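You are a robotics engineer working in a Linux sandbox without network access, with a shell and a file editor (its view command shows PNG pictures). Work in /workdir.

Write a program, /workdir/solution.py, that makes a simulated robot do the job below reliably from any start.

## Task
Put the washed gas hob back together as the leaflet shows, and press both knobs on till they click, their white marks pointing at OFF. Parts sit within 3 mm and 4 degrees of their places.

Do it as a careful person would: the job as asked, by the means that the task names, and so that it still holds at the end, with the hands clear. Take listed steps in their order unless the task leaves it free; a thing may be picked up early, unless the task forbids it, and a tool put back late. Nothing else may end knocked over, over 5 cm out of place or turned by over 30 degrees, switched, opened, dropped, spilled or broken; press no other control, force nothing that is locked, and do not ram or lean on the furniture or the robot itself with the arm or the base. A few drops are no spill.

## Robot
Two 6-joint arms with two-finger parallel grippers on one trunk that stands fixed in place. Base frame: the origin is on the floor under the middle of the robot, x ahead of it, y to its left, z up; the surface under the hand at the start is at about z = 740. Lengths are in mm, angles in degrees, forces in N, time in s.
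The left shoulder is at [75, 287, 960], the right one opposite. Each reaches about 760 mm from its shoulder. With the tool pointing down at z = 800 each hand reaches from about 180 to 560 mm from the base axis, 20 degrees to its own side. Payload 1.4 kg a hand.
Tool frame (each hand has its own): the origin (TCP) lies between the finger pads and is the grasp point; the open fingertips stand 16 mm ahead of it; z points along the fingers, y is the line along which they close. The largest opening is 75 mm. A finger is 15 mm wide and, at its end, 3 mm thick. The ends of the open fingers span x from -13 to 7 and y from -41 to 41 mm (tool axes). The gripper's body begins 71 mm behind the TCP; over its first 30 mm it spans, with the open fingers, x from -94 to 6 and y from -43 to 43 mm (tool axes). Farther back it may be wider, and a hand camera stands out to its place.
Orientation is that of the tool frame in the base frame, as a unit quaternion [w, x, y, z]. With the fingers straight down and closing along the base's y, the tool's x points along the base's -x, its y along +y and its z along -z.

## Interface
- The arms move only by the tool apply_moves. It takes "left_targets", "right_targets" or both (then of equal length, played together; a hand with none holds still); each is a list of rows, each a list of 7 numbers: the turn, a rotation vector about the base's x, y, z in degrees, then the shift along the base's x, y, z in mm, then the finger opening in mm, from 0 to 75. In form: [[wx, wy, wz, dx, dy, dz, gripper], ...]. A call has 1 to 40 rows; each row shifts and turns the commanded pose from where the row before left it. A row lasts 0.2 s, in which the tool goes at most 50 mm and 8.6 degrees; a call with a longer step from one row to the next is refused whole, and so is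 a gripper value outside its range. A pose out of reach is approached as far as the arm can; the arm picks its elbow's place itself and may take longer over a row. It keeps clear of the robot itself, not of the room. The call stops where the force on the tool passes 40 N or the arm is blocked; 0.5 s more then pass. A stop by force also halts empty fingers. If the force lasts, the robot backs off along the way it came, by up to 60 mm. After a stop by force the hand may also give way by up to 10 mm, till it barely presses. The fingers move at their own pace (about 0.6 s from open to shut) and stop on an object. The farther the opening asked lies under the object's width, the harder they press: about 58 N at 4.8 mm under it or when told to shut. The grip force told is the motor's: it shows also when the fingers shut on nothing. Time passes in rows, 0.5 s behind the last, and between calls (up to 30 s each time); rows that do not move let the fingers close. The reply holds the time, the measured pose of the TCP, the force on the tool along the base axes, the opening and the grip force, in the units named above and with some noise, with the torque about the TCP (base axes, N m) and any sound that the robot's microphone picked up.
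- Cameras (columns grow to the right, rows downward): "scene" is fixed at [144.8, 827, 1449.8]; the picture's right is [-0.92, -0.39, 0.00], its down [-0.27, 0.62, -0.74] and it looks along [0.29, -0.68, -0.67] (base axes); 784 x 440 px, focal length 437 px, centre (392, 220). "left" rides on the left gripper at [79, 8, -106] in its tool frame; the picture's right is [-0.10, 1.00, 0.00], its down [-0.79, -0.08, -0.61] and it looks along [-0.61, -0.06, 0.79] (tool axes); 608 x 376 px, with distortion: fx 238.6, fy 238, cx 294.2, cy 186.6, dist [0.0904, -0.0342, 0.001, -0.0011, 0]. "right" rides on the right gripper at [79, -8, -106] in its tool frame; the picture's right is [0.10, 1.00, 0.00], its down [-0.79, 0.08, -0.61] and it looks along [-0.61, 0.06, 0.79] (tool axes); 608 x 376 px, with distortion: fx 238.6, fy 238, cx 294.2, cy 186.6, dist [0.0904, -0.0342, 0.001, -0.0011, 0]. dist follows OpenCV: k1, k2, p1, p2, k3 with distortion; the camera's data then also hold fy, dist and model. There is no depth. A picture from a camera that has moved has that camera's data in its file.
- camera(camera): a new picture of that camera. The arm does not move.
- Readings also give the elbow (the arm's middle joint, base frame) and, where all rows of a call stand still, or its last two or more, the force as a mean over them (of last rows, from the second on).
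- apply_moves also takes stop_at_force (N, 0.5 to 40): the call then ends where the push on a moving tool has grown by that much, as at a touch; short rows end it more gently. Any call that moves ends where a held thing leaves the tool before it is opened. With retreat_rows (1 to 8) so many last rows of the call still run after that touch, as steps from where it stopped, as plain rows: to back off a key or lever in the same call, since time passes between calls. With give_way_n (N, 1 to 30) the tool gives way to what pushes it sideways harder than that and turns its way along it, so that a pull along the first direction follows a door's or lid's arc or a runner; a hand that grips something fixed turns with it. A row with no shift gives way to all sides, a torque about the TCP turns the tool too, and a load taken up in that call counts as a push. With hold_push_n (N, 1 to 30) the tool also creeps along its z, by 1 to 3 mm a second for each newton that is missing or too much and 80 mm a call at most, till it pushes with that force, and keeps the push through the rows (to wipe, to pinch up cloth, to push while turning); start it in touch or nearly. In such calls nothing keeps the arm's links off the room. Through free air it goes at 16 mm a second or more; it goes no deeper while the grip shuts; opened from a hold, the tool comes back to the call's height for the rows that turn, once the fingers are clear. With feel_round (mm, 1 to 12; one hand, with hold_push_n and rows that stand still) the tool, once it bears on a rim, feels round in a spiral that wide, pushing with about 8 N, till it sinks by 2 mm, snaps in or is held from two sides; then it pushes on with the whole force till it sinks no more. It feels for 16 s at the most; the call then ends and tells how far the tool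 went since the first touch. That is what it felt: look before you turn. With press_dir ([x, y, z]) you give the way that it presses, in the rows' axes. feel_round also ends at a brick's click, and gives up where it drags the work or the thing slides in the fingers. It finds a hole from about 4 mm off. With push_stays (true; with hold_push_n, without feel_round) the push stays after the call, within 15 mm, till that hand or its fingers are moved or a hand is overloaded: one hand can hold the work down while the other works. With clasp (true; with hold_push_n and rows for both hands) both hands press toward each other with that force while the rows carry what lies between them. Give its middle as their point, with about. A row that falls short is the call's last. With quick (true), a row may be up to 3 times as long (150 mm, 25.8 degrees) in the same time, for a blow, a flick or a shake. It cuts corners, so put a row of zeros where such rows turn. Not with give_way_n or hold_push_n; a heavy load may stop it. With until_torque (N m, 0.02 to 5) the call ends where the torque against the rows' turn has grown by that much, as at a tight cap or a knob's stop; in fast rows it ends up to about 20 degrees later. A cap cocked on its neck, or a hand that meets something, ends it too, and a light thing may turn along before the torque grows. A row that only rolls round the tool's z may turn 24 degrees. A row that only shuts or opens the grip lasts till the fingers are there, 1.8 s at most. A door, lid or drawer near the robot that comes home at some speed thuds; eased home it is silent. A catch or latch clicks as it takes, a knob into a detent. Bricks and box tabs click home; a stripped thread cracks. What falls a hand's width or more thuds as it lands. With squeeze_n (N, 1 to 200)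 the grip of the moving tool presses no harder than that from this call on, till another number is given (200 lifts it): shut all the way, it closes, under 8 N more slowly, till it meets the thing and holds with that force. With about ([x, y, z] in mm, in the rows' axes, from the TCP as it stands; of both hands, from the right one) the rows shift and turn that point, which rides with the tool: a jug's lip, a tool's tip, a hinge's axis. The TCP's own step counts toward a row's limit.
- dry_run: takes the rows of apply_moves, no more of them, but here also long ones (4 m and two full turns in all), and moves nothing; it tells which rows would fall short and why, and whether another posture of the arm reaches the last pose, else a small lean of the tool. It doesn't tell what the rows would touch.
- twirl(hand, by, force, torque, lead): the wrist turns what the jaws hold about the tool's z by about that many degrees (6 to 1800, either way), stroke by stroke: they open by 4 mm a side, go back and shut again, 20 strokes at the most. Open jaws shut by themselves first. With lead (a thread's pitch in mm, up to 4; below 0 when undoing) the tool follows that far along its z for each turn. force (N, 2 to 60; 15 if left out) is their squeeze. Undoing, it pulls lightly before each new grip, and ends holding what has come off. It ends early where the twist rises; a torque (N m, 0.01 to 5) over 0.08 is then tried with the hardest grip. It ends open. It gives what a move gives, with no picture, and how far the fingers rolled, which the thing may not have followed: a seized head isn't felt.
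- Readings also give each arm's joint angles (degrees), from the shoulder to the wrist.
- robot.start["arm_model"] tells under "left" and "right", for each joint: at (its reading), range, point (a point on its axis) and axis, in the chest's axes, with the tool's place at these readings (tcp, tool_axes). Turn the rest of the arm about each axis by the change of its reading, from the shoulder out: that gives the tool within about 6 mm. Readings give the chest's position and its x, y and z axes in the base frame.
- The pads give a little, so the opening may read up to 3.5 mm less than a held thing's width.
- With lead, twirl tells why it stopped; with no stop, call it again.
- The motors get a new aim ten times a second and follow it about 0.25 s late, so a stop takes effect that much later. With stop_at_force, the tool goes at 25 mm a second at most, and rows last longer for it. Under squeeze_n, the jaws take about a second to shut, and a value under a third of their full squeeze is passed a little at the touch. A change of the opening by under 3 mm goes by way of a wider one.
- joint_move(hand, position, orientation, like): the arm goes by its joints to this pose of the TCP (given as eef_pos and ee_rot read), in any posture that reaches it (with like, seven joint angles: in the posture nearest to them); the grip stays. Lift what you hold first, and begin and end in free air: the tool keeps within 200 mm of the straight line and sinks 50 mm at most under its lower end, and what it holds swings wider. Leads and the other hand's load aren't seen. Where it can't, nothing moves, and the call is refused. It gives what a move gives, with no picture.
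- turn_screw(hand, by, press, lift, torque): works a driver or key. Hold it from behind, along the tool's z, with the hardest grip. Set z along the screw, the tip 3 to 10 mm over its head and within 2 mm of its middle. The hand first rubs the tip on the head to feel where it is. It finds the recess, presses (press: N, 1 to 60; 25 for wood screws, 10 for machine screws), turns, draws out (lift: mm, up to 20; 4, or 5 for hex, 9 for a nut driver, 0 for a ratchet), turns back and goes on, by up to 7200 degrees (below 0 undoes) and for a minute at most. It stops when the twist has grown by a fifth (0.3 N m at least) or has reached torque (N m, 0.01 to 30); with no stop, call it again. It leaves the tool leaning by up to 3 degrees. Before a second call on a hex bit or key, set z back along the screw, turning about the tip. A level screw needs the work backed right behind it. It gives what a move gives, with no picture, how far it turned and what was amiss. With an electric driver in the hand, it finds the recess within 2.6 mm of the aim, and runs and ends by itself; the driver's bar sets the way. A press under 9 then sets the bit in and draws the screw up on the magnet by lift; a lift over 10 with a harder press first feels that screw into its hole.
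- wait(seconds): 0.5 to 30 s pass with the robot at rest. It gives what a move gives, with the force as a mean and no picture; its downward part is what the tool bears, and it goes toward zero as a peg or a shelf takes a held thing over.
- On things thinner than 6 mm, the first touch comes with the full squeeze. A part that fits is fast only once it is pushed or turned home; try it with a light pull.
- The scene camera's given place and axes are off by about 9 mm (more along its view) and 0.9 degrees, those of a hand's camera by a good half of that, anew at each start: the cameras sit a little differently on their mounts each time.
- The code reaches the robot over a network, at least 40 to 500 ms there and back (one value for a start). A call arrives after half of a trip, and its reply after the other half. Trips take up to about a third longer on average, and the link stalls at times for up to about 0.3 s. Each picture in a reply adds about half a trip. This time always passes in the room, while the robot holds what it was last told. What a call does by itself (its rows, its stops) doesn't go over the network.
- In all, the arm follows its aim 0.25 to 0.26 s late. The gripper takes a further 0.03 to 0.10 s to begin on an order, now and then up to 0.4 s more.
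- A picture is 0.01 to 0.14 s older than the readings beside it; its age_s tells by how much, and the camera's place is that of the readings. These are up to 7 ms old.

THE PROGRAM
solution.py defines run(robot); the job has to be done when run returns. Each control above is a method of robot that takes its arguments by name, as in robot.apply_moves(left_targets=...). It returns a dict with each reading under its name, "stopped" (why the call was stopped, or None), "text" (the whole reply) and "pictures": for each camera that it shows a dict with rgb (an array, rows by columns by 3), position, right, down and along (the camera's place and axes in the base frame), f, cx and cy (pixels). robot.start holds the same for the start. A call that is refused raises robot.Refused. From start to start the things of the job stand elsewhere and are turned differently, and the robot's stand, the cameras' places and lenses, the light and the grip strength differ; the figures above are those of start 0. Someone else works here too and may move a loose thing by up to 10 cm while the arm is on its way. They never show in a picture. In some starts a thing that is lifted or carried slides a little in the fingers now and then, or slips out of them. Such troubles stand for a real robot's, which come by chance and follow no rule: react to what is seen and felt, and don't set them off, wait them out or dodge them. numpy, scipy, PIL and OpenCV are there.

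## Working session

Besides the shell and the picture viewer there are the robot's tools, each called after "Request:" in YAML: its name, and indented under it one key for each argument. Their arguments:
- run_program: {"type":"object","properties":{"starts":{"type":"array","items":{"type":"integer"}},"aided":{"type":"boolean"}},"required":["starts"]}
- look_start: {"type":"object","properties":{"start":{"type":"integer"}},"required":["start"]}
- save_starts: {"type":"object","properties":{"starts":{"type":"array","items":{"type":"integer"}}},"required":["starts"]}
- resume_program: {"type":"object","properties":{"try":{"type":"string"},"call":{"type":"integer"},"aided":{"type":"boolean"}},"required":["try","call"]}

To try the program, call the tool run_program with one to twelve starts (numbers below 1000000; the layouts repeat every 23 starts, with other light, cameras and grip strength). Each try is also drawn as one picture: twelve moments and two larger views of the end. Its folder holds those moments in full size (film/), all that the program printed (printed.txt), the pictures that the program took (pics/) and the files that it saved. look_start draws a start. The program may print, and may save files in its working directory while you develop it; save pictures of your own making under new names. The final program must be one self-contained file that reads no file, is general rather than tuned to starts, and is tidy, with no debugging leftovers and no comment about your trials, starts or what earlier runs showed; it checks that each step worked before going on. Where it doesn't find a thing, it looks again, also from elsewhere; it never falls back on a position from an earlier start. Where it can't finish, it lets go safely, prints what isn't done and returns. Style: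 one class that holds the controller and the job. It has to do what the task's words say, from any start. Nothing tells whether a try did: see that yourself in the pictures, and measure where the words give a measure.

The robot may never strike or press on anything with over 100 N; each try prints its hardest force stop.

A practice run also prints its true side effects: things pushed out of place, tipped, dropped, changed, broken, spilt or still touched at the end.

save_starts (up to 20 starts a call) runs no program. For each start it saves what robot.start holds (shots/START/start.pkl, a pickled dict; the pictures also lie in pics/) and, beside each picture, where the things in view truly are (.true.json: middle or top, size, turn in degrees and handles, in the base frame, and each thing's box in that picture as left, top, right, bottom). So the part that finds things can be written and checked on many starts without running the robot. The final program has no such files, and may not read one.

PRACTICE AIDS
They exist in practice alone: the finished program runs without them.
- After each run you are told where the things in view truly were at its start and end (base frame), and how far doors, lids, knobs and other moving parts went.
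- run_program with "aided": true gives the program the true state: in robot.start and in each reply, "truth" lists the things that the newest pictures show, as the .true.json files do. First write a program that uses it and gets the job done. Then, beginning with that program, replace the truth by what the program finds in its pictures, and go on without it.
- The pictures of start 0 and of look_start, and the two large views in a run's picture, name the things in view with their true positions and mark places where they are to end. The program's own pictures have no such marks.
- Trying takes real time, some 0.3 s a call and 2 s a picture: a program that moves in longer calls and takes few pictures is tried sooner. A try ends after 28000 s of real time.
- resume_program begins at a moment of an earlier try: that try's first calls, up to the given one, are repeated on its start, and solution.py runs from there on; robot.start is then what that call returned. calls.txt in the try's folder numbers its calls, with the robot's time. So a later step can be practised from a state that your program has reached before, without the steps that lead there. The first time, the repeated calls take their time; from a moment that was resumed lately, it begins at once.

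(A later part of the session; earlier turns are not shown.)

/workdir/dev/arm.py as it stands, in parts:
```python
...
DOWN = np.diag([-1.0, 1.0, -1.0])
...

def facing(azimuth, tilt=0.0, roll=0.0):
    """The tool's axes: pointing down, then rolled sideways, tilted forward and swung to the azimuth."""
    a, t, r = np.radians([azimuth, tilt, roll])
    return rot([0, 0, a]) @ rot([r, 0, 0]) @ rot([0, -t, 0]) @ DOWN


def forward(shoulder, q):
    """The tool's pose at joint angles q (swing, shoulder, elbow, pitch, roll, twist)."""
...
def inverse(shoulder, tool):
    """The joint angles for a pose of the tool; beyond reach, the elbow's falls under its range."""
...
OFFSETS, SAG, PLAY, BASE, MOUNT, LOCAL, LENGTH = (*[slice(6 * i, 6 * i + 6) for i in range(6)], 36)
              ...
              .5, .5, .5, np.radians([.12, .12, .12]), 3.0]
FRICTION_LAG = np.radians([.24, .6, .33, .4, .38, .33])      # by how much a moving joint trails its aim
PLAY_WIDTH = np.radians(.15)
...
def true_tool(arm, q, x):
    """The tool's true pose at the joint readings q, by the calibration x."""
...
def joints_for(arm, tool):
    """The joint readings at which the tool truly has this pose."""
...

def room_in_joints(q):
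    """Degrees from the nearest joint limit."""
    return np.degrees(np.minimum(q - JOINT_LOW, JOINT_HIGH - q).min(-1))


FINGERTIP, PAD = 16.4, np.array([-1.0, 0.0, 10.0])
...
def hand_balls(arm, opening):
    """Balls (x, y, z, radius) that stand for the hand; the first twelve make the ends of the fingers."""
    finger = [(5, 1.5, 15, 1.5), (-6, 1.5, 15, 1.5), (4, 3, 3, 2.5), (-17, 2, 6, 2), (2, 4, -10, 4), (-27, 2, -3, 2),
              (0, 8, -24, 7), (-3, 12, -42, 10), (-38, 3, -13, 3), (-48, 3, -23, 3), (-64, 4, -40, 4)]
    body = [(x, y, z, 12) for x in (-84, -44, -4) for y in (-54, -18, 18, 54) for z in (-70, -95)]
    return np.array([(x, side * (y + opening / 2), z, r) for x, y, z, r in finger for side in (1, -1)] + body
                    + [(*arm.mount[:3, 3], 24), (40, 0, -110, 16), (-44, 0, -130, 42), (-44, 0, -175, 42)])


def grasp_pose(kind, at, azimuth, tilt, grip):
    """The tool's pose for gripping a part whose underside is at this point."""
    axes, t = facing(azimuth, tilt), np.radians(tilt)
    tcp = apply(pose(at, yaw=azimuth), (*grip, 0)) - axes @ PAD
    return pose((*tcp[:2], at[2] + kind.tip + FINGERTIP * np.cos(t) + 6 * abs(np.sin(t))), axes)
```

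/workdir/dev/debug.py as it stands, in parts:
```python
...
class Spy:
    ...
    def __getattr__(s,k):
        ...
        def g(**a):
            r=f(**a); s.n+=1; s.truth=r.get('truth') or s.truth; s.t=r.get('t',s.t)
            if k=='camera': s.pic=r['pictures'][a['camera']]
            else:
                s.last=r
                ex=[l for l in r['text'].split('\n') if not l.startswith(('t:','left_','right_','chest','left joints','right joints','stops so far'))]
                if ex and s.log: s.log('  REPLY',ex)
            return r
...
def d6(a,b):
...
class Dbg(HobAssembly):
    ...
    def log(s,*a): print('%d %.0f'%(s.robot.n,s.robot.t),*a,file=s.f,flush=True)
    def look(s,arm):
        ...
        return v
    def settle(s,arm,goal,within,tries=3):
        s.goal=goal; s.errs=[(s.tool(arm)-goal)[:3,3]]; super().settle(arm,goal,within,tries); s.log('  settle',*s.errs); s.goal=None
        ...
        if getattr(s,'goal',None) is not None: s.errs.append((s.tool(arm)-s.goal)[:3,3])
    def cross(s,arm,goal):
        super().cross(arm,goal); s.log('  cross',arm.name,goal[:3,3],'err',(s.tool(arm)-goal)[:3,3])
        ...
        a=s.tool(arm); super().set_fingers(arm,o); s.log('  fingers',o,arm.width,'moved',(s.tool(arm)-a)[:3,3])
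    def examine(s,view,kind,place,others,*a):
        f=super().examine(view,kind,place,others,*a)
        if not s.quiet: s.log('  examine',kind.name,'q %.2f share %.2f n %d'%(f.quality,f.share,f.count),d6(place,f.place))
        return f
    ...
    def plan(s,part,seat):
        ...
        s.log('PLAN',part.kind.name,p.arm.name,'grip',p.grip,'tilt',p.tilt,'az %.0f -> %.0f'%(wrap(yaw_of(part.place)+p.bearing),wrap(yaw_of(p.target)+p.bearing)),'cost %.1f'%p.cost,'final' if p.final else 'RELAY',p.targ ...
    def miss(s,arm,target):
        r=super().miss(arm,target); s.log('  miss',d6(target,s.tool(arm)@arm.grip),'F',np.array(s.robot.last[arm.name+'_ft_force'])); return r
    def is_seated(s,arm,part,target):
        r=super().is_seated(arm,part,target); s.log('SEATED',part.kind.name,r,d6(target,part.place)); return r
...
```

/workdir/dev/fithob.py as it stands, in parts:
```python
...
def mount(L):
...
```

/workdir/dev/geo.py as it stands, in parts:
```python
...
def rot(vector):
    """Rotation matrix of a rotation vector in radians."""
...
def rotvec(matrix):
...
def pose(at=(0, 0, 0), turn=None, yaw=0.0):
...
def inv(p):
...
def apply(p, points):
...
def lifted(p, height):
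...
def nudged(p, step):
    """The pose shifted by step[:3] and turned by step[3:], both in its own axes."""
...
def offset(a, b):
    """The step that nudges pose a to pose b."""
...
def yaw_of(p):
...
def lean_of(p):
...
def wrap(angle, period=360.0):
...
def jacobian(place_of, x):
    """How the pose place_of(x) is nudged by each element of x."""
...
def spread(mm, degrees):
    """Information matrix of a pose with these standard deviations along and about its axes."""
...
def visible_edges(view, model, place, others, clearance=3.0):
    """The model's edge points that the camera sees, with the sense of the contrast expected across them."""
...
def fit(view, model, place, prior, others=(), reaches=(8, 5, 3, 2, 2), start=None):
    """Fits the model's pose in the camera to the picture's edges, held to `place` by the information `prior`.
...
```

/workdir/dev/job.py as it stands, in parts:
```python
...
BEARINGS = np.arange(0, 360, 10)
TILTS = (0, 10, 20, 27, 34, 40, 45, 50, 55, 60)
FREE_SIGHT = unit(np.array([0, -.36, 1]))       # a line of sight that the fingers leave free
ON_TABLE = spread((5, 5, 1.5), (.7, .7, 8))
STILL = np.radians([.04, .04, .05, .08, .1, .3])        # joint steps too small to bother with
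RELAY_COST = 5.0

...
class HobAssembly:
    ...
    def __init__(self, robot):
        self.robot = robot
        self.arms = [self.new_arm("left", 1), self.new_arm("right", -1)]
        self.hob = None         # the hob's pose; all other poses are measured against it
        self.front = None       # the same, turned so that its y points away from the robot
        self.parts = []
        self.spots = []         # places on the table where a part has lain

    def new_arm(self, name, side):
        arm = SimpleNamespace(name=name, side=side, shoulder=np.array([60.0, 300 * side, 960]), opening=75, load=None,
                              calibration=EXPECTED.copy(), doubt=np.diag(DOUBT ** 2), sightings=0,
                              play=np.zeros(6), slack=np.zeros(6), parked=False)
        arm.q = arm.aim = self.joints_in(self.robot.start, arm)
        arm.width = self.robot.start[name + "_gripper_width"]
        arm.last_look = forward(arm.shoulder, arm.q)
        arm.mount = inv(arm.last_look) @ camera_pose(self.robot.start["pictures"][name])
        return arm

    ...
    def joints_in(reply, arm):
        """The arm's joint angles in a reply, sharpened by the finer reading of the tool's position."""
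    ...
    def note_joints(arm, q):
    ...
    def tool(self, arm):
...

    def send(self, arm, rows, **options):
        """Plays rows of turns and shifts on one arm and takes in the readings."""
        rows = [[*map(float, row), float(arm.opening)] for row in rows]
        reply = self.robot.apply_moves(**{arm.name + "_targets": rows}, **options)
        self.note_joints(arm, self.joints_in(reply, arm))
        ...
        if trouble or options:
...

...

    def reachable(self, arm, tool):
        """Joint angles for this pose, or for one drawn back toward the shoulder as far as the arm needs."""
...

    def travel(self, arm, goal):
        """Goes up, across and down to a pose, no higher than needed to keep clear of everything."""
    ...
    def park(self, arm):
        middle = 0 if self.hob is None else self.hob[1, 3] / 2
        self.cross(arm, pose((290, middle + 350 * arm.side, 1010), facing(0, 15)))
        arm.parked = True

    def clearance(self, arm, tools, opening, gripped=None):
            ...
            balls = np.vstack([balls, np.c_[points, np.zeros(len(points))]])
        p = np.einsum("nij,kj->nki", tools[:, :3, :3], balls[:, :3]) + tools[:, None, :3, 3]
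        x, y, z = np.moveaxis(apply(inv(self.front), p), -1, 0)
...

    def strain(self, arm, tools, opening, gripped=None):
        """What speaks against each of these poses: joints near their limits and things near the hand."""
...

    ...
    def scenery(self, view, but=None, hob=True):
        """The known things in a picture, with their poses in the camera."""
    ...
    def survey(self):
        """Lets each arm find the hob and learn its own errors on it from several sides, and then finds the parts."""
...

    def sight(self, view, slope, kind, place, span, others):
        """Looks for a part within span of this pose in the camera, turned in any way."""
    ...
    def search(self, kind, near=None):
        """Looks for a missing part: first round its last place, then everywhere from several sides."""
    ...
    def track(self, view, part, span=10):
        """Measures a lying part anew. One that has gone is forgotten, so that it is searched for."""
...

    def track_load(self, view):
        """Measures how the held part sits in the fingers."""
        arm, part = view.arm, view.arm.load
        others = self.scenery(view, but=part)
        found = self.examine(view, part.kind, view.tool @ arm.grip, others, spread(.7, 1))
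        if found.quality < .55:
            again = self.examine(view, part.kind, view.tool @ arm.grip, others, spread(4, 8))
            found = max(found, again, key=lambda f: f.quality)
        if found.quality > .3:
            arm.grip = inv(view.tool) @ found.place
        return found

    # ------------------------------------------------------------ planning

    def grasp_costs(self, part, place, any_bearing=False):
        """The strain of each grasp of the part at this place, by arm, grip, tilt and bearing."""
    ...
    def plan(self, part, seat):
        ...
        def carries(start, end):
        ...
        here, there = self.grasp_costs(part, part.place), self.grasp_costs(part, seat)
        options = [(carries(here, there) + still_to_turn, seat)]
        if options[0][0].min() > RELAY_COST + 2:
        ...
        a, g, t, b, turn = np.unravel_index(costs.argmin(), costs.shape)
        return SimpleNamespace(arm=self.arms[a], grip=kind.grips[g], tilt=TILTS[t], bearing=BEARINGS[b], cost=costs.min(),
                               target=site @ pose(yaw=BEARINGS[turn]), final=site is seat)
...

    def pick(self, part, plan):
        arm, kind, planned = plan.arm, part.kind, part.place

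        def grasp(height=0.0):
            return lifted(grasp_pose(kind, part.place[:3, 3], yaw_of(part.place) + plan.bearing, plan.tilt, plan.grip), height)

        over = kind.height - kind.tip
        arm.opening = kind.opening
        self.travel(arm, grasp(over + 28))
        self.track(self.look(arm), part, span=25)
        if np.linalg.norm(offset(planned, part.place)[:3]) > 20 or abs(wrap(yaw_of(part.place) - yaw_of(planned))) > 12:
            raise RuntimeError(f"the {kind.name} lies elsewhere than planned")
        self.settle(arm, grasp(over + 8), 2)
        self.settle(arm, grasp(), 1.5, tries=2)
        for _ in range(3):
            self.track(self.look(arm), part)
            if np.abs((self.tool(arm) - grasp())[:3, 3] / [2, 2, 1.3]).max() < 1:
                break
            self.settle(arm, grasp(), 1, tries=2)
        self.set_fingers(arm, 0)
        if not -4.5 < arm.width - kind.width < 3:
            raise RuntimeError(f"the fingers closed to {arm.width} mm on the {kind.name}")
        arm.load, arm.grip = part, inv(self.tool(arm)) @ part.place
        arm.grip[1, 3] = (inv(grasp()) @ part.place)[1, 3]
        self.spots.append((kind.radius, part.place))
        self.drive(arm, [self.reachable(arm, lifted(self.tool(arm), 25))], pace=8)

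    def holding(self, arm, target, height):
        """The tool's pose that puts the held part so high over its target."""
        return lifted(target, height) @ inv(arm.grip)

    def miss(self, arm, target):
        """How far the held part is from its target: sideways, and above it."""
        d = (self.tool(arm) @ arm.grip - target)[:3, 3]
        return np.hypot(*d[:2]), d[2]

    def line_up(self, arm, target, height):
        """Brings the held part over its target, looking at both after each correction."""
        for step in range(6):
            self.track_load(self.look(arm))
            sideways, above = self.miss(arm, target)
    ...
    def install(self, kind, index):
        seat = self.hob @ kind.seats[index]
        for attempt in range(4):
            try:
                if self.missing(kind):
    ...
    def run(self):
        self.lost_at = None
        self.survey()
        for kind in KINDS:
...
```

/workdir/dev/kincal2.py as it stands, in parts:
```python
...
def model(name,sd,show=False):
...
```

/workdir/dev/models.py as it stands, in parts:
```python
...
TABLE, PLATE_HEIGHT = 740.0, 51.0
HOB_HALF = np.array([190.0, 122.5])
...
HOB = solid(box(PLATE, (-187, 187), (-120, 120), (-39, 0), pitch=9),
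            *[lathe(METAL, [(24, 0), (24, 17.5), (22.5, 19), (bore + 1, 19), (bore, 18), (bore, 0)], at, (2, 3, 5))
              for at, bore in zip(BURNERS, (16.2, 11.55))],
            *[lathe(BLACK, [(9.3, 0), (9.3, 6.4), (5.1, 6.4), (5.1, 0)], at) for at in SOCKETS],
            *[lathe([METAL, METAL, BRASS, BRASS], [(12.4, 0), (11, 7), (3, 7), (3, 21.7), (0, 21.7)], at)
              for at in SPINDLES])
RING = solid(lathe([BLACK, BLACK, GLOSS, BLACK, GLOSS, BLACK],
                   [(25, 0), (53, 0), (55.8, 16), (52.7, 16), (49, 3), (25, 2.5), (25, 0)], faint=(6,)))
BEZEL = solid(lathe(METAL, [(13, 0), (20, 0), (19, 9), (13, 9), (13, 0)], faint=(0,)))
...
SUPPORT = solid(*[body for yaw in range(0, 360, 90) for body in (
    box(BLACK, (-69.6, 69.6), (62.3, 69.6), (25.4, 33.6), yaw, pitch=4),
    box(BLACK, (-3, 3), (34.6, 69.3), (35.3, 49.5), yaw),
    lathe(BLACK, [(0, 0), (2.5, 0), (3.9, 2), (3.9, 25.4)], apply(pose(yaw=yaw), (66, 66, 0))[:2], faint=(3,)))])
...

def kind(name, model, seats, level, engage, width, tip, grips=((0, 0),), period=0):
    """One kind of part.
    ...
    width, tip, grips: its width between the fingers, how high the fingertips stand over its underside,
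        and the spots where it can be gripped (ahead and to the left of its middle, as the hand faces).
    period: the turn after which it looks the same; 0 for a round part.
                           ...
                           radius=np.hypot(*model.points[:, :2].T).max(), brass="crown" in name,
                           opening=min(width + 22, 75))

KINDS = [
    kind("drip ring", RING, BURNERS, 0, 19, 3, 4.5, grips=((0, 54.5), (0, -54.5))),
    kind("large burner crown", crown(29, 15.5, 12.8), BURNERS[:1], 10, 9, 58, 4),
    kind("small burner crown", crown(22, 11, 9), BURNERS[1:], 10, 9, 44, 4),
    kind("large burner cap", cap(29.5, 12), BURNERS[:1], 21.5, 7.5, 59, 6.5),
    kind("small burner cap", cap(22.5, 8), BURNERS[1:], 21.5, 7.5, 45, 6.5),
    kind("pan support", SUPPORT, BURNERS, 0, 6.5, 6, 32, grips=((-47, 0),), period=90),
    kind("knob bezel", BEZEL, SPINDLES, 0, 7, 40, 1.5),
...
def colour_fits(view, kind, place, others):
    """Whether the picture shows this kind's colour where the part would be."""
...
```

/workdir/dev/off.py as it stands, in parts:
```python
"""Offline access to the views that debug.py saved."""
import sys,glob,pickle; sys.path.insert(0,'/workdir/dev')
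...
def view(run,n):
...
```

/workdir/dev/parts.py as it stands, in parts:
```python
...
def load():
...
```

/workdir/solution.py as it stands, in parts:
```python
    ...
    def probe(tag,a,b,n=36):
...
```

```bash
cd /workdir; cat > /tmp/c.py <<'E'
import sys,pickle,re; sys.path.insert(0,'/workdir/dev')
from job import *
from scipy.optimize import minimize
D=[d for d in pickle.load(open('/tmp/D.pkl','rb'))]
for tag,a,b,txt in pickle.load(open('runs/010_start3/probe.pkl','rb')):
    m=re.search(r'\(row (\d+): (.*?); short by ([\d.]+)',txt)
    if m and 'body' in m[2] and tag[0]!='other' and tag[1]!=-300: D.append((tag,380-(int(m[1])-1)*10+min(float(m[3]),10),m[2]))
arm=SimpleNamespace(mount=pose((79,-8,-106)))
def pred(P):
    B=hand_balls(arm,75).copy(); B[-4]=[P[2],0,P[3],P[4]]; out=[]
    for (z,y,az,t),x,_ in D:
        p=B[:,:3]@facing(az,t).T+[0,0,z]; h=np.maximum(p[:,2]-P[1],0); ok=h<B[:,3]
        out.append((P[0]+np.sqrt(np.maximum(B[:,3]**2-h*h,0))-p[:,0])[ok].max())
    return np.array(out)
X=np.array([d[1] for d in D]); best=None
for z0 in (845,850,855,860):
  for cz in(-117,-125):
    r=minimize(lambda P:np.sqrt(1+(pred(P)-X)**2).sum(),[161,z0,87,cz,22],method='Nelder-Mead',options=dict(maxfev=500))
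    if best is None or r.fun<best.fun: best=r
print(best.x.round(1),best.fun/len(X)); e=pred(best.x)-X
for d,v in zip(D,e):
    if abs(v)>9: print(d[0],d[1],round(v))
E
python3 /tmp/c.py
```

```text
Traceback (most recent call last):
  File "/tmp/c.py", line 18, in <module>
    r=minimize(lambda P:np.sqrt(1+(pred(P)-X)**2).sum(),[161,z0,87,cz,22],method='Nelder-Mead',options=dict(maxfev=500))
  File "/tmp/c.py", line 18, in <lambda>
    r=minimize(lambda P:np.sqrt(1+(pred(P)-X)**2).sum(),[161,z0,87,cz,22],method='Nelder-Mead',options=dict(maxfev=500))
                                   ~~~~^^^
  File "/tmp/c.py", line 13, in pred
    out.append((P[0]+np.sqrt(np.maximum(B[:,3]**2-h*h,0))-p[:,0])[ok].max())
               ~~~~~~~~~~~~~~~~~~~~~~~~~~~~~~~~~~~~~~~~~~~~~~~~~~~~~~~~~~^^
ValueError: zero-size array to reduction operation maximum which has no identity
```

```bash
cd /workdir; sed -i 's/\[ok\].max())/[ok].max(initial=0))/' /tmp/c.py; python3 /tmp/c.py
```

```text
[ 161.8  861.    93.2 -126.4    7.9] 5.87461608834238
(755, -420, -45, -20) 143 55
(755, -420, -45, 0) 185 24
(755, -420, -45, 25) 280.0 -13
(755, -420, 0, -20) 155 18
(755, -420, 0, 0) 171.0 46
(755, -420, 45, 25) 231.0 36
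(755, -120, -45, 25) 280.0 -13
(755, -120, 0, -20) 155 18
(755, -120, 0, 0) 171.0 46
(755, -120, 135, -20) 279.0 12
(755, 40, 0, -20) 155 18
(755, 40, 0, 0) 171.0 46
(755, 40, 135, -20) 279.0 12
(755, 40, 160, -20) 286.0 11
(790, -420, -45, -20) 142.0 56
(790, -420, -45, 0) 185 24
(790, -420, 45, 25) 231.0 35
(790, 40, 110, 25) 233 -12
(825, -420, -90, -20) 218.0 10
(825, -420, -45, -20) 143 55
(825, -420, -45, 0) 178.0 25
(825, 40, 160, 0) 227 10
(830, -160, 35, 35) 228.0 -12
```

```bash
cd /workdir/dev; python3 - <<'E'
import re
def sub(s,a,b,new):
    i=s.index(a); j=s.index(b,i) if b else len(s); return s[:i]+new+s[j:]
s=open('models.py').read()
s=s.replace("[(25, 0), (53, 0), (55.8, 16), (52.7, 16), (49, 3), (25, 2.5), (25, 0)]","[(25.1, 0), (51.7, 0), (56, 16), (52.8, 16), (48.9, 3), (25.1, 3), (25.1, 0)]")
s=s.replace("grips=((0, 0),), period=0","grips=((0, 0, 0),), period=0")
s=s.replace("and the spots where it can be gripped (ahead and to the left of its middle, as the hand faces).","and the spots where it can be gripped (ahead and to the left of its middle, as the hand faces; the hand's roll).")
s=s.replace("19, 3, 4.5, grips=((0, 54.5), (0, -54.5)))","19, 4.5, 5.5, grips=((0, 51.4, -15), (0, -51.4, 15)))").replace("grips=((-47, 0),)","grips=((-47, 0, 0),)")
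s=s.replace("opening=min(width + 22, 75)","opening=min(width + (22 if width > 10 else 16), 75)")
s=s.replace("[:1], 10, 9,","[:1], 10.5, 8.5,").replace("[1:], 10, 9,","[1:], 10.5, 8.5,").replace("21.5, 7.5,","22.5, 7.5,")
open('models.py','w').write(s)

s=open('arm.py').read()
s=s.replace('''def facing(azimuth, tilt=0.0, roll=0.0):
    """The tool's axes: pointing down, then rolled sideways, tilted forward and swung to the azimuth."""
    a, t, r = np.radians([azimuth, tilt, roll])
    return rot([0, 0, a]) @ rot([r, 0, 0]) @ rot([0, -t, 0]) @ DOWN''','''def facing(azimuth, tilt):
    """The tool's axes: pointing down, then tilted forward and swung to the azimuth."""
    return rot([0, 0, np.radians(azimuth)]) @ rot([0, -np.radians(tilt), 0]) @ DOWN''')
s=s.replace("np.radians([.24, .6, .33, .4, .38, .33])","np.radians([.24, .55, .33, .48, .41, .4])")
s=s.replace("[(*arm.mount[:3, 3], 24), (40,","[(*arm.mount[:3, 3] + [9, 0, -13], 22), (40,")
s=sub(s,"def grasp_pose",None,'''def grasp_pose(kind, at, azimuth, tilt, grip):
    """The tool's pose for gripping a part whose underside is at this point."""
    axes, t = facing(0, tilt), np.radians(tilt)
    spot = pose(at, yaw=azimuth) @ pose((*grip[:2], kind.tip), rot([np.radians(grip[2]), 0, 0]))
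    return spot @ pose((-(axes @ PAD)[0], 0, FINGERTIP * np.cos(t) + 6 * abs(np.sin(t))), axes)
''')
s=s.replace('''def room_in_joints(q):''','''def rates_of(arm, frame):
    """How a frame that rides on the tool shifts and turns with each joint, along and about the world's axes."""
    axes = (true_tool(arm, arm.q, arm.calibration) @ frame)[:3, :3]
    return np.kron(np.eye(2), axes) @ jacobian(lambda q: true_tool(arm, q, arm.calibration) @ frame, arm.q)


def room_in_joints(q):''')
open('arm.py','w').write(s)

s=open('job.py').read()
s=s.replace("TILTS = (0, 10,","TILTS = (-12, -5, 3, 11,")
s=s.replace("STILL = np.radians([.04, .04, .05, .08, .1, .3])        # joint steps too small to bother with\n",
"""STILL = np.radians([.04, .06, .08, .08, .1, .25])       # joint steps too small to bother with
RUN_UP = np.radians(.9)         # a joint sticks and jumps over shorter ways than this
SHOULDER = np.eye(6)[1]
BODY_FRONT, BODY_TOP = 162, 850         # the robot keeps its hands out of this corner
""")
s=s.replace("        self.spots = []         # places on the table where a part has lain\n","        self.spots = []         # places on the table where a part has lain\n        self.lost_at = None     # where a part was last known to be before it went missing\n        self.failures = []      # grasps that have gone wrong with the part in work\n")
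s=s.replace("play=np.zeros(6), slack=np.zeros(6), parked=False)","play=np.zeros(6), bias=np.zeros(6), parked=False)")
s=s.replace("        arm.q = arm.aim = self.joints_in(self.robot.start, arm)\n","        arm.q = self.joints_in(self.robot.start, arm)\n        arm.command = forward(0, arm.q)\n")
s=sub(s,"    def send(","    def reachable(",'''    def send(self, arm, aims):
        """Leads the arm's command through these joint angles, a row each, in steps as the robot will round them."""
        rows = []
        for aim in aims:
            goal = forward(0, aim)
            turn, shift = np.degrees(rotvec(goal[:3, :3] @ arm.command[:3, :3].T)), (goal - arm.command)[:3, 3]
            pieces = int(max(np.linalg.norm(turn) / 8, np.linalg.norm(shift) / 45)) + 1
            turn, shift = (turn / pieces).round(2), (shift / pieces).round(1)
            arm.command = pose(arm.command[:3, 3] + pieces * shift, rot(np.radians(pieces * turn)) @ arm.command[:3, :3])
            rows += [[*turn.tolist(), *shift.tolist(), float(arm.opening)]] * pieces
        for first in range(0, len(rows), 40):
            reply = self.robot.apply_moves(**{arm.name + "_targets": rows[first:first + 40]})
            self.note_joints(arm, self.joints_in(reply, arm))
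            arm.width, arm.parked = reply[arm.name + "_gripper_width"], False
            trouble = reply["stopped"] or next((key for key in reply if "hand out of reach" in key), None)
            if trouble:
                arm.command = forward(0, arm.q)
                raise RuntimeError(f"the {arm.name} arm was stopped: {trouble}")
        return reply

    def relax(self, arm):
        """Aims the joints at where they are, so that the hand presses on nothing."""
        self.send(arm, [arm.q + arm.bias] * 2)

    def set_fingers(self, arm, opening):
        arm.opening = opening
        self.send(arm, [inverse(0, arm.command)] * 2)

    def drive(self, arm, waypoints, pace=24, free=True):
        """Moves by the joints through the waypoints, each aimed ahead by its friction, its play and its bias.

        In free air, what a joint misses at the end corrects its bias.
        """
        aims = []
        for goal in waypoints:
            sense = np.sign(goal - arm.q) * (np.abs(goal - arm.q) > STILL)
            step = np.abs(sense) * (goal - arm.q - arm.calibration[PLAY] * (sense - arm.play))
            way = [forward(0, arm.q + share * step) for share in np.linspace(0, 1, 7)]
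            count = int(6 * max(max(np.linalg.norm(d[:3]) / pace, np.linalg.norm(d[3:]) / np.radians(pace / 5.5))
                                for d in map(offset, way, way[1:]))) + 1 + 2 * sense.any()
            start, end = arm.q + arm.bias + sense * FRICTION_LAG, arm.q + step
            aims += [start + step * (1 - np.cos(np.pi * k / count)) / 2 for k in range(1, count + 1)]
            self.note_joints(arm, end)
        self.send(arm, aims + aims[-1:])
        if free:
            arm.bias = arm.bias + .6 * (end - arm.q) * (np.abs(step) > RUN_UP / 2)

    def trim(self, arm, frame, shift, turn=None):
        """Shifts a frame on the tool a little sideways, and turns it, by the wrist, which moves more finely than the arm."""
        rates, step = rates_of(arm, frame), np.zeros(6)
        if turn is None:
            step[3:5] = np.linalg.solve(rates[:2, 3:5], shift)
        else:
            step[3:] = np.linalg.solve(rates[[0, 1, 5], 3:], [*shift, np.radians(turn)])
        step *= np.abs(step) > STILL
        run_up = np.sign(step) * np.maximum(np.abs(step), RUN_UP)
        self.drive(arm, [arm.q + step - run_up, arm.q + step], pace=8)

    def rise(self, arm, height):
        self.drive(arm, [self.reachable(arm, lifted(self.tool(arm), height))], pace=8)

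''')
s=s.replace("self.cross(arm, pose((290, middle + 350 * arm.side, 1010), facing(0, 15)))","self.cross(arm, pose((220, middle + 380 * arm.side, 1020), facing(20 * arm.side, 15)))")
s=sub(s,"        p = np.einsum(","    def strain(",'''        read = np.array([forward(arm.shoulder, joints_for(arm, tool)) for tool in tools])
        p, own = (np.einsum("nij,kj->nki", t[:, :3, :3], balls[:, :3]) + t[:, None, :3, 3] for t in (tools, read))
        x, y, z = np.moveaxis(apply(inv(self.front), p), -1, 0)
        if gripped is not None:
            z[:, :12] += 14     # fingertips are meant to come close to what the part lies on
        things = [apply(self.hob, HOB.points[HOB.points[:, 2] > 8])]
        things += [apply(part.place, part.kind.model.points) for part in self.parts
                   if part is not gripped and part is not arm.load]
        hob = np.linalg.norm(np.maximum([np.abs(x) - HOB_HALF[0], np.abs(y) - HOB_HALF[1], z], 0), axis=0)
        body = np.linalg.norm(np.maximum([own[..., 0] - BODY_FRONT, own[..., 2] - BODY_TOP], 0), axis=0)
        leaflet = np.maximum(.87 * (HOB_HALF[1] - y) + .5 * (z + PLATE_HEIGHT), np.abs(x) - 270)
        gaps = np.min([z + PLATE_HEIGHT, hob, body, leaflet, 600 - np.abs(x),
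                       cKDTree(np.vstack(things)).query(p, distance_upper_bound=80)[0]], axis=0)
        return (gaps - balls[:, 3]).min(1)

''')
s=sub(s,"    def examine(","    def sight(",'''    def examine(self, view, kind, place, others, prior=ON_TABLE, reaches=(5, 3, 2, 2)):
        """Fits a part near this pose in the camera; the result's quality is 0 where it can't be that part."""
        found = fit(view, kind.model, place, prior, others, reaches)
        if not kind.period:
            found.place = found.place @ pose(yaw=-yaw_of(inv(place) @ found.place))
        whole = len(visible_edges(view, kind.model, found.place, ()).points)
        found.quality = 0.0
        if found.count >= 20 and (kind.model is SUPPORT or colour_fits(view, kind, found.place, others)):
            found.quality = found.share * min(found.seen / whole / .7, 1)
        return found

''')
s=sub(s,"    def track_load(","    # ------------------------------------------------------------ planning",'''    def track_load(self, view):
        """Measures how the held part sits in the fingers; it may have slid between the pads or turned about them."""
        arm, part = view.arm, view.arm.load
        others, place = self.scenery(view, but=part), view.tool @ arm.grip
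        rates = jacobian(lambda x: nudged(pose(PAD), x) @ inv(pose(PAD)) @ arm.grip, np.zeros(6))
        steady, slid = (np.linalg.inv(rates @ np.linalg.inv(give) @ rates.T)
                        for give in (spread(.7, 1), spread((4, 1, 4), (4, 8, 4))))
        found = self.examine(view, part.kind, place, others, steady)
        again = self.examine(view, part.kind, place, others, slid, (12, 8, 5, 3, 2, 2))
        if again.quality > found.quality + .04:
            found = again
        if found.quality > .3:
            arm.grip = inv(view.tool) @ found.place

''')
s=s.replace('''        options = [(carries(here, there) + still_to_turn, seat)]''','''        for a, azimuth, tilt in self.failures:
            here[a] += 4 * np.exp(-(wrap(yaw_of(part.place) + BEARINGS - azimuth) / 20) ** 2
                                  - ((np.array(TILTS)[:, None] - tilt) / 15) ** 2)
        options = [(carries(here, there) + still_to_turn, seat)]''')
s=s.replace('''        return SimpleNamespace(arm=self.arms[a], grip=''','''        self.failures.append((a, yaw_of(part.place) + BEARINGS[b], TILTS[t]))
        return SimpleNamespace(arm=self.arms[a], grip=''').replace("self.failures","self.tried").replace("        self.tried = []      # grasps that have gone wrong with the part in work","        self.tried = []         # grasps already tried on the part in work")
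s=sub(s,"    def pick(","    def is_seated(",'''    def pick(self, part, plan):
        arm, kind, planned = plan.arm, part.kind, part.place

        def grasp(height=0.0):
            return lifted(grasp_pose(kind, part.place[:3, 3], yaw_of(part.place) + plan.bearing, plan.tilt, plan.grip), height)

        over = kind.height - kind.tip
        arm.opening = kind.opening
        self.travel(arm, grasp(over + 28))
        self.track(self.look(arm), part, span=25)
        if np.linalg.norm(offset(planned, part.place)[:3]) > 20 or abs(wrap(yaw_of(part.place) - yaw_of(planned))) > 12:
            raise RuntimeError(f"the {kind.name} lies elsewhere than planned")
        self.drive(arm, [self.reachable(arm, grasp(over + 10))], pace=8)
        self.drive(arm, [self.reachable(arm, grasp())], pace=8)
        for step in range(5):
            self.track(self.look(arm), part)
            miss = (self.tool(arm) - grasp())[:3, 3]
            if abs(miss[2]) > 1.3 + .3 * step or np.hypot(*miss[:2]) > 4:
                self.drive(arm, [self.reachable(arm, grasp(12)), self.reachable(arm, grasp())], pace=8)
            elif np.hypot(*miss[:2]) > 2 + .3 * step:
                self.trim(arm, pose(PAD), -miss[:2])
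            else:
                break
        self.set_fingers(arm, 0)
        if not -4.5 < arm.width - kind.width < 3 or arm.width < 1.5:
            raise RuntimeError(f"the fingers closed to {arm.width} mm on the {kind.name}")
        arm.load, arm.grip = part, inv(self.tool(arm)) @ part.place
        arm.grip[1, 3] = (inv(grasp()) @ part.place)[1, 3]
        self.spots.append((kind.radius, part.place))
        self.rise(arm, 25)
        self.track_load(self.look(arm))

    def holding(self, arm, target, height):
        """The joint angles that put the held part so high over its target."""
        return self.reachable(arm, lifted(target, height) @ inv(arm.grip))

    def height_over(self, arm, target):
        return (self.tool(arm) @ arm.grip - target)[2, 3]

    def line_up(self, arm, mouth):
        """Poises the held part a little over this pose, so that the shoulder alone will lower it there."""
        kind = arm.load.kind
        for step in range(8):
            self.track_load(self.look(arm))
            held, sinking = self.tool(arm) @ arm.grip, rates_of(arm, arm.grip)[:3, 1]
            height = self.height_over(arm, mouth)
            miss = (held - mouth)[:2, 3] - sinking[:2] * height / sinking[2]
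            turn = wrap(yaw_of(mouth) - yaw_of(held)) if kind.period else None
            error = np.hypot(*miss) + abs(np.radians(turn or 0)) * kind.radius
            if error > 4 or not 3 < height < 13 or lean_of(held) > 3.5:
                poised = self.holding(arm, mouth, 0) + SHOULDER * 8 / sinking[2]
                self.drive(arm, [self.holding(arm, mouth, 20)] * int(height < 16) + [poised], pace=8)
            elif error > .7 + .1 * step:
                self.trim(arm, arm.grip, -miss, turn)
            else:
                break

    def lower(self, arm, target, engage):
        """Lowers the poised part by the shoulder till it is in its seat's mouth, and then straight down until it rests."""
        height, sinking = self.height_over(arm, target), rates_of(arm, arm.grip)[2, 1]
        entered = arm.q + SHOULDER * (engage - 3 - height) / sinking
        height = engage - 3
        for _ in range(4):
            way = self.holding(arm, target, max(height - 12, -6)) - self.holding(arm, target, height)
            self.drive(arm, [entered, entered + way], pace=4, free=False)
            before, height, entered = height, self.height_over(arm, target), arm.q
            if height < 1 or before - height < 2:
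                break

    def put(self, part, plan):
        arm, kind, target = plan.arm, part.kind, plan.target
        engage = kind.engage if plan.final else 0
        self.travel(arm, lifted(target, engage + 25) @ inv(arm.grip))
        for _ in range(4):
            self.line_up(arm, lifted(target, engage))
            self.lower(arm, target, engage)
            self.track_load(self.look(arm))
            if self.height_over(arm, target) < 3:
                return self.release(arm)
            self.drive(arm, [self.holding(arm, target, engage + 20)], pace=8)
        raise RuntimeError(f"the {kind.name} does not go down into its place")

    def release(self, arm):
        part, arm.bias = arm.load, np.zeros(6)
        self.relax(arm)
        part.place, arm.load = self.tool(arm) @ arm.grip, None
        self.set_fingers(arm, min(part.kind.width + 14, 75))
        self.rise(arm, part.kind.height - part.kind.tip + 25)

''')
s=s.replace("        for attempt in range(4):\n            try:","        self.tried = []\n        for attempt in range(4):\n            try:").replace("        self.lost_at = None\n        self.survey()","        self.survey()")
open('job.py','w').write(s)

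s=open('debug.py').read()
s=sub(s,"    def settle(","    def cross(",'''    def drive(s,arm,w,pace=24,free=True):
        a=s.tool(arm); super().drive(arm,w,pace,free); g=true_tool(arm,w[-1],arm.calibration)
        if pace<18: s.log('  drive' if free else '  press',(g-a)[:3,3],'err',(s.tool(arm)-g)[:3,3],'bias',np.degrees(arm.bias),*(() if free else ('F',np.array(s.robot.last[arm.name+'_ft_force']))))
    def trim(s,arm,frame,shift,turn=None):
        s.log('  trim',shift,turn and round(turn,1)); super().trim(arm,frame,shift,turn)
''')
s=sub(s,"    def miss(","    def is_seated(",'''    def track_load(s,view):
        arm=view.arm; g=arm.grip; s.quiet=True; s.ex=[]; super().track_load(view); s.quiet=False
        s.log('  load q',*['%.2f'%f.quality for f in s.ex],d6(g,arm.grip),'' if s.target is None else 'off '+d6(s.target,s.tool(arm)@arm.grip))
    def put(s,part,plan):
        s.target=plan.target; super().put(part,plan); s.target=None
    def pick(s,part,plan):
        s.target=None; super().pick(part,plan)
''')
s=s.replace("        if not s.quiet: s.log('  examine'","        s.ex=getattr(s,'ex',[])[-3:]+[f]\n        if not s.quiet: s.log('  examine'").replace("'left joints','right joints','stops so far'","'left joints','right joints','stops so far'")
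s=s.replace("if not l.startswith(('t:','left_','right_','chest','left joints','right joints','stops so far'))","if not l.startswith(('t:','left_','right_','chest','stops so far'))")
open('debug.py','w').write(s)
E
grep -n "stops so far" debug.py | cut -c1-200
cat > /workdir/solution.py <<'E'
import sys; sys.path.insert(0,'/workdir/dev'); import debug
def run(robot): debug.run(robot,stop='hob knob')
E
python3 -c "import debug"
```

```text
17:                ex=[l for l in r['text'].split('\n') if not l.startswith(('t:','left_','right_','chest','stops so far'))]
```

Request:
run_program:
  starts: [3]
  aided: true

```text
start 3: the program ran to its end; ended at 885 s after 456 calls; force stops 0; side effects: none; picture: runs/015_start3/film.png
truly, at the start (base frame, mm): gas hob middle [492.0, 12.0, 776.0], turned -95.0 degrees; drip ring middle [441.0, 365.0, 748.0], turned -48.0 degrees; large burner crown middle [267.0, -249.0, 749.0], turned -94.0 degrees; large burner cap middle [275.0, 190.0, 748.0], turned -79.0 degrees; pan support middle [632.0, 351.0, 765.0], turned 159.0 degrees; knob bezel middle [291.0, 15.0, 744.0], turned -83.0 degrees; drip ring middle [301.0, -388.0, 748.0], turned 165.0 degrees; small burner crown middle [303.0, 304.0, 749.0], turned 151.0 degrees; small burner cap middle [264.0, -162.0, 748.0], turned -105.0 degrees; pan support middle [502.0, -358.0, 765.0], turned -121.0 degrees; knob bezel middle [303.0, -51.0, 744.0], turned -105.0 degrees; hob knob middle [280.0, 89.0, 755.0], turned 78.0 degrees; hob knob middle [342.0, -278.0, 755.0], turned -45.0 degrees; potato middle [480.0, 790.0, 937.0], turned 90.0 degrees
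truly, at the end (base frame, mm): gas hob middle [492.0, 12.0, 776.0], turned -95.0 degrees; drip ring middle [534.0, 102.0, 798.0], turned -83.0 degrees; large burner crown middle [534.0, 103.0, 811.0], turned -39.0 degrees; large burner cap middle [533.0, 103.0, 822.0], turned -44.0 degrees; pan support middle [535.0, 102.0, 815.0], turned 175.0 degrees; knob bezel middle [412.0, 113.0, 794.0], turned -38.0 degrees; drip ring middle [519.0, -83.0, 798.0], turned -128.0 degrees; small burner crown middle [518.0, -84.0, 811.0], turned 105.0 degrees; small burner cap middle [518.0, -84.0, 822.0], turned -140.0 degrees; pan support middle [517.0, -83.0, 815.0], turned -95.0 degrees; knob bezel middle [397.0, -72.0, 794.0], turned -140.0 degrees; hob knob middle [280.0, 89.0, 755.0], turned 78.0 degrees; hob knob middle [342.0, -278.0, 755.0], turned -45.0 degrees; leaflet middle [749.0, 10.0, 873.0], turned -90.0 degrees
the small burner crown does not go down into its place
the small burner crown does not go down into its place
the small burner crown is not where it was
the small burner crown is not where it was
```

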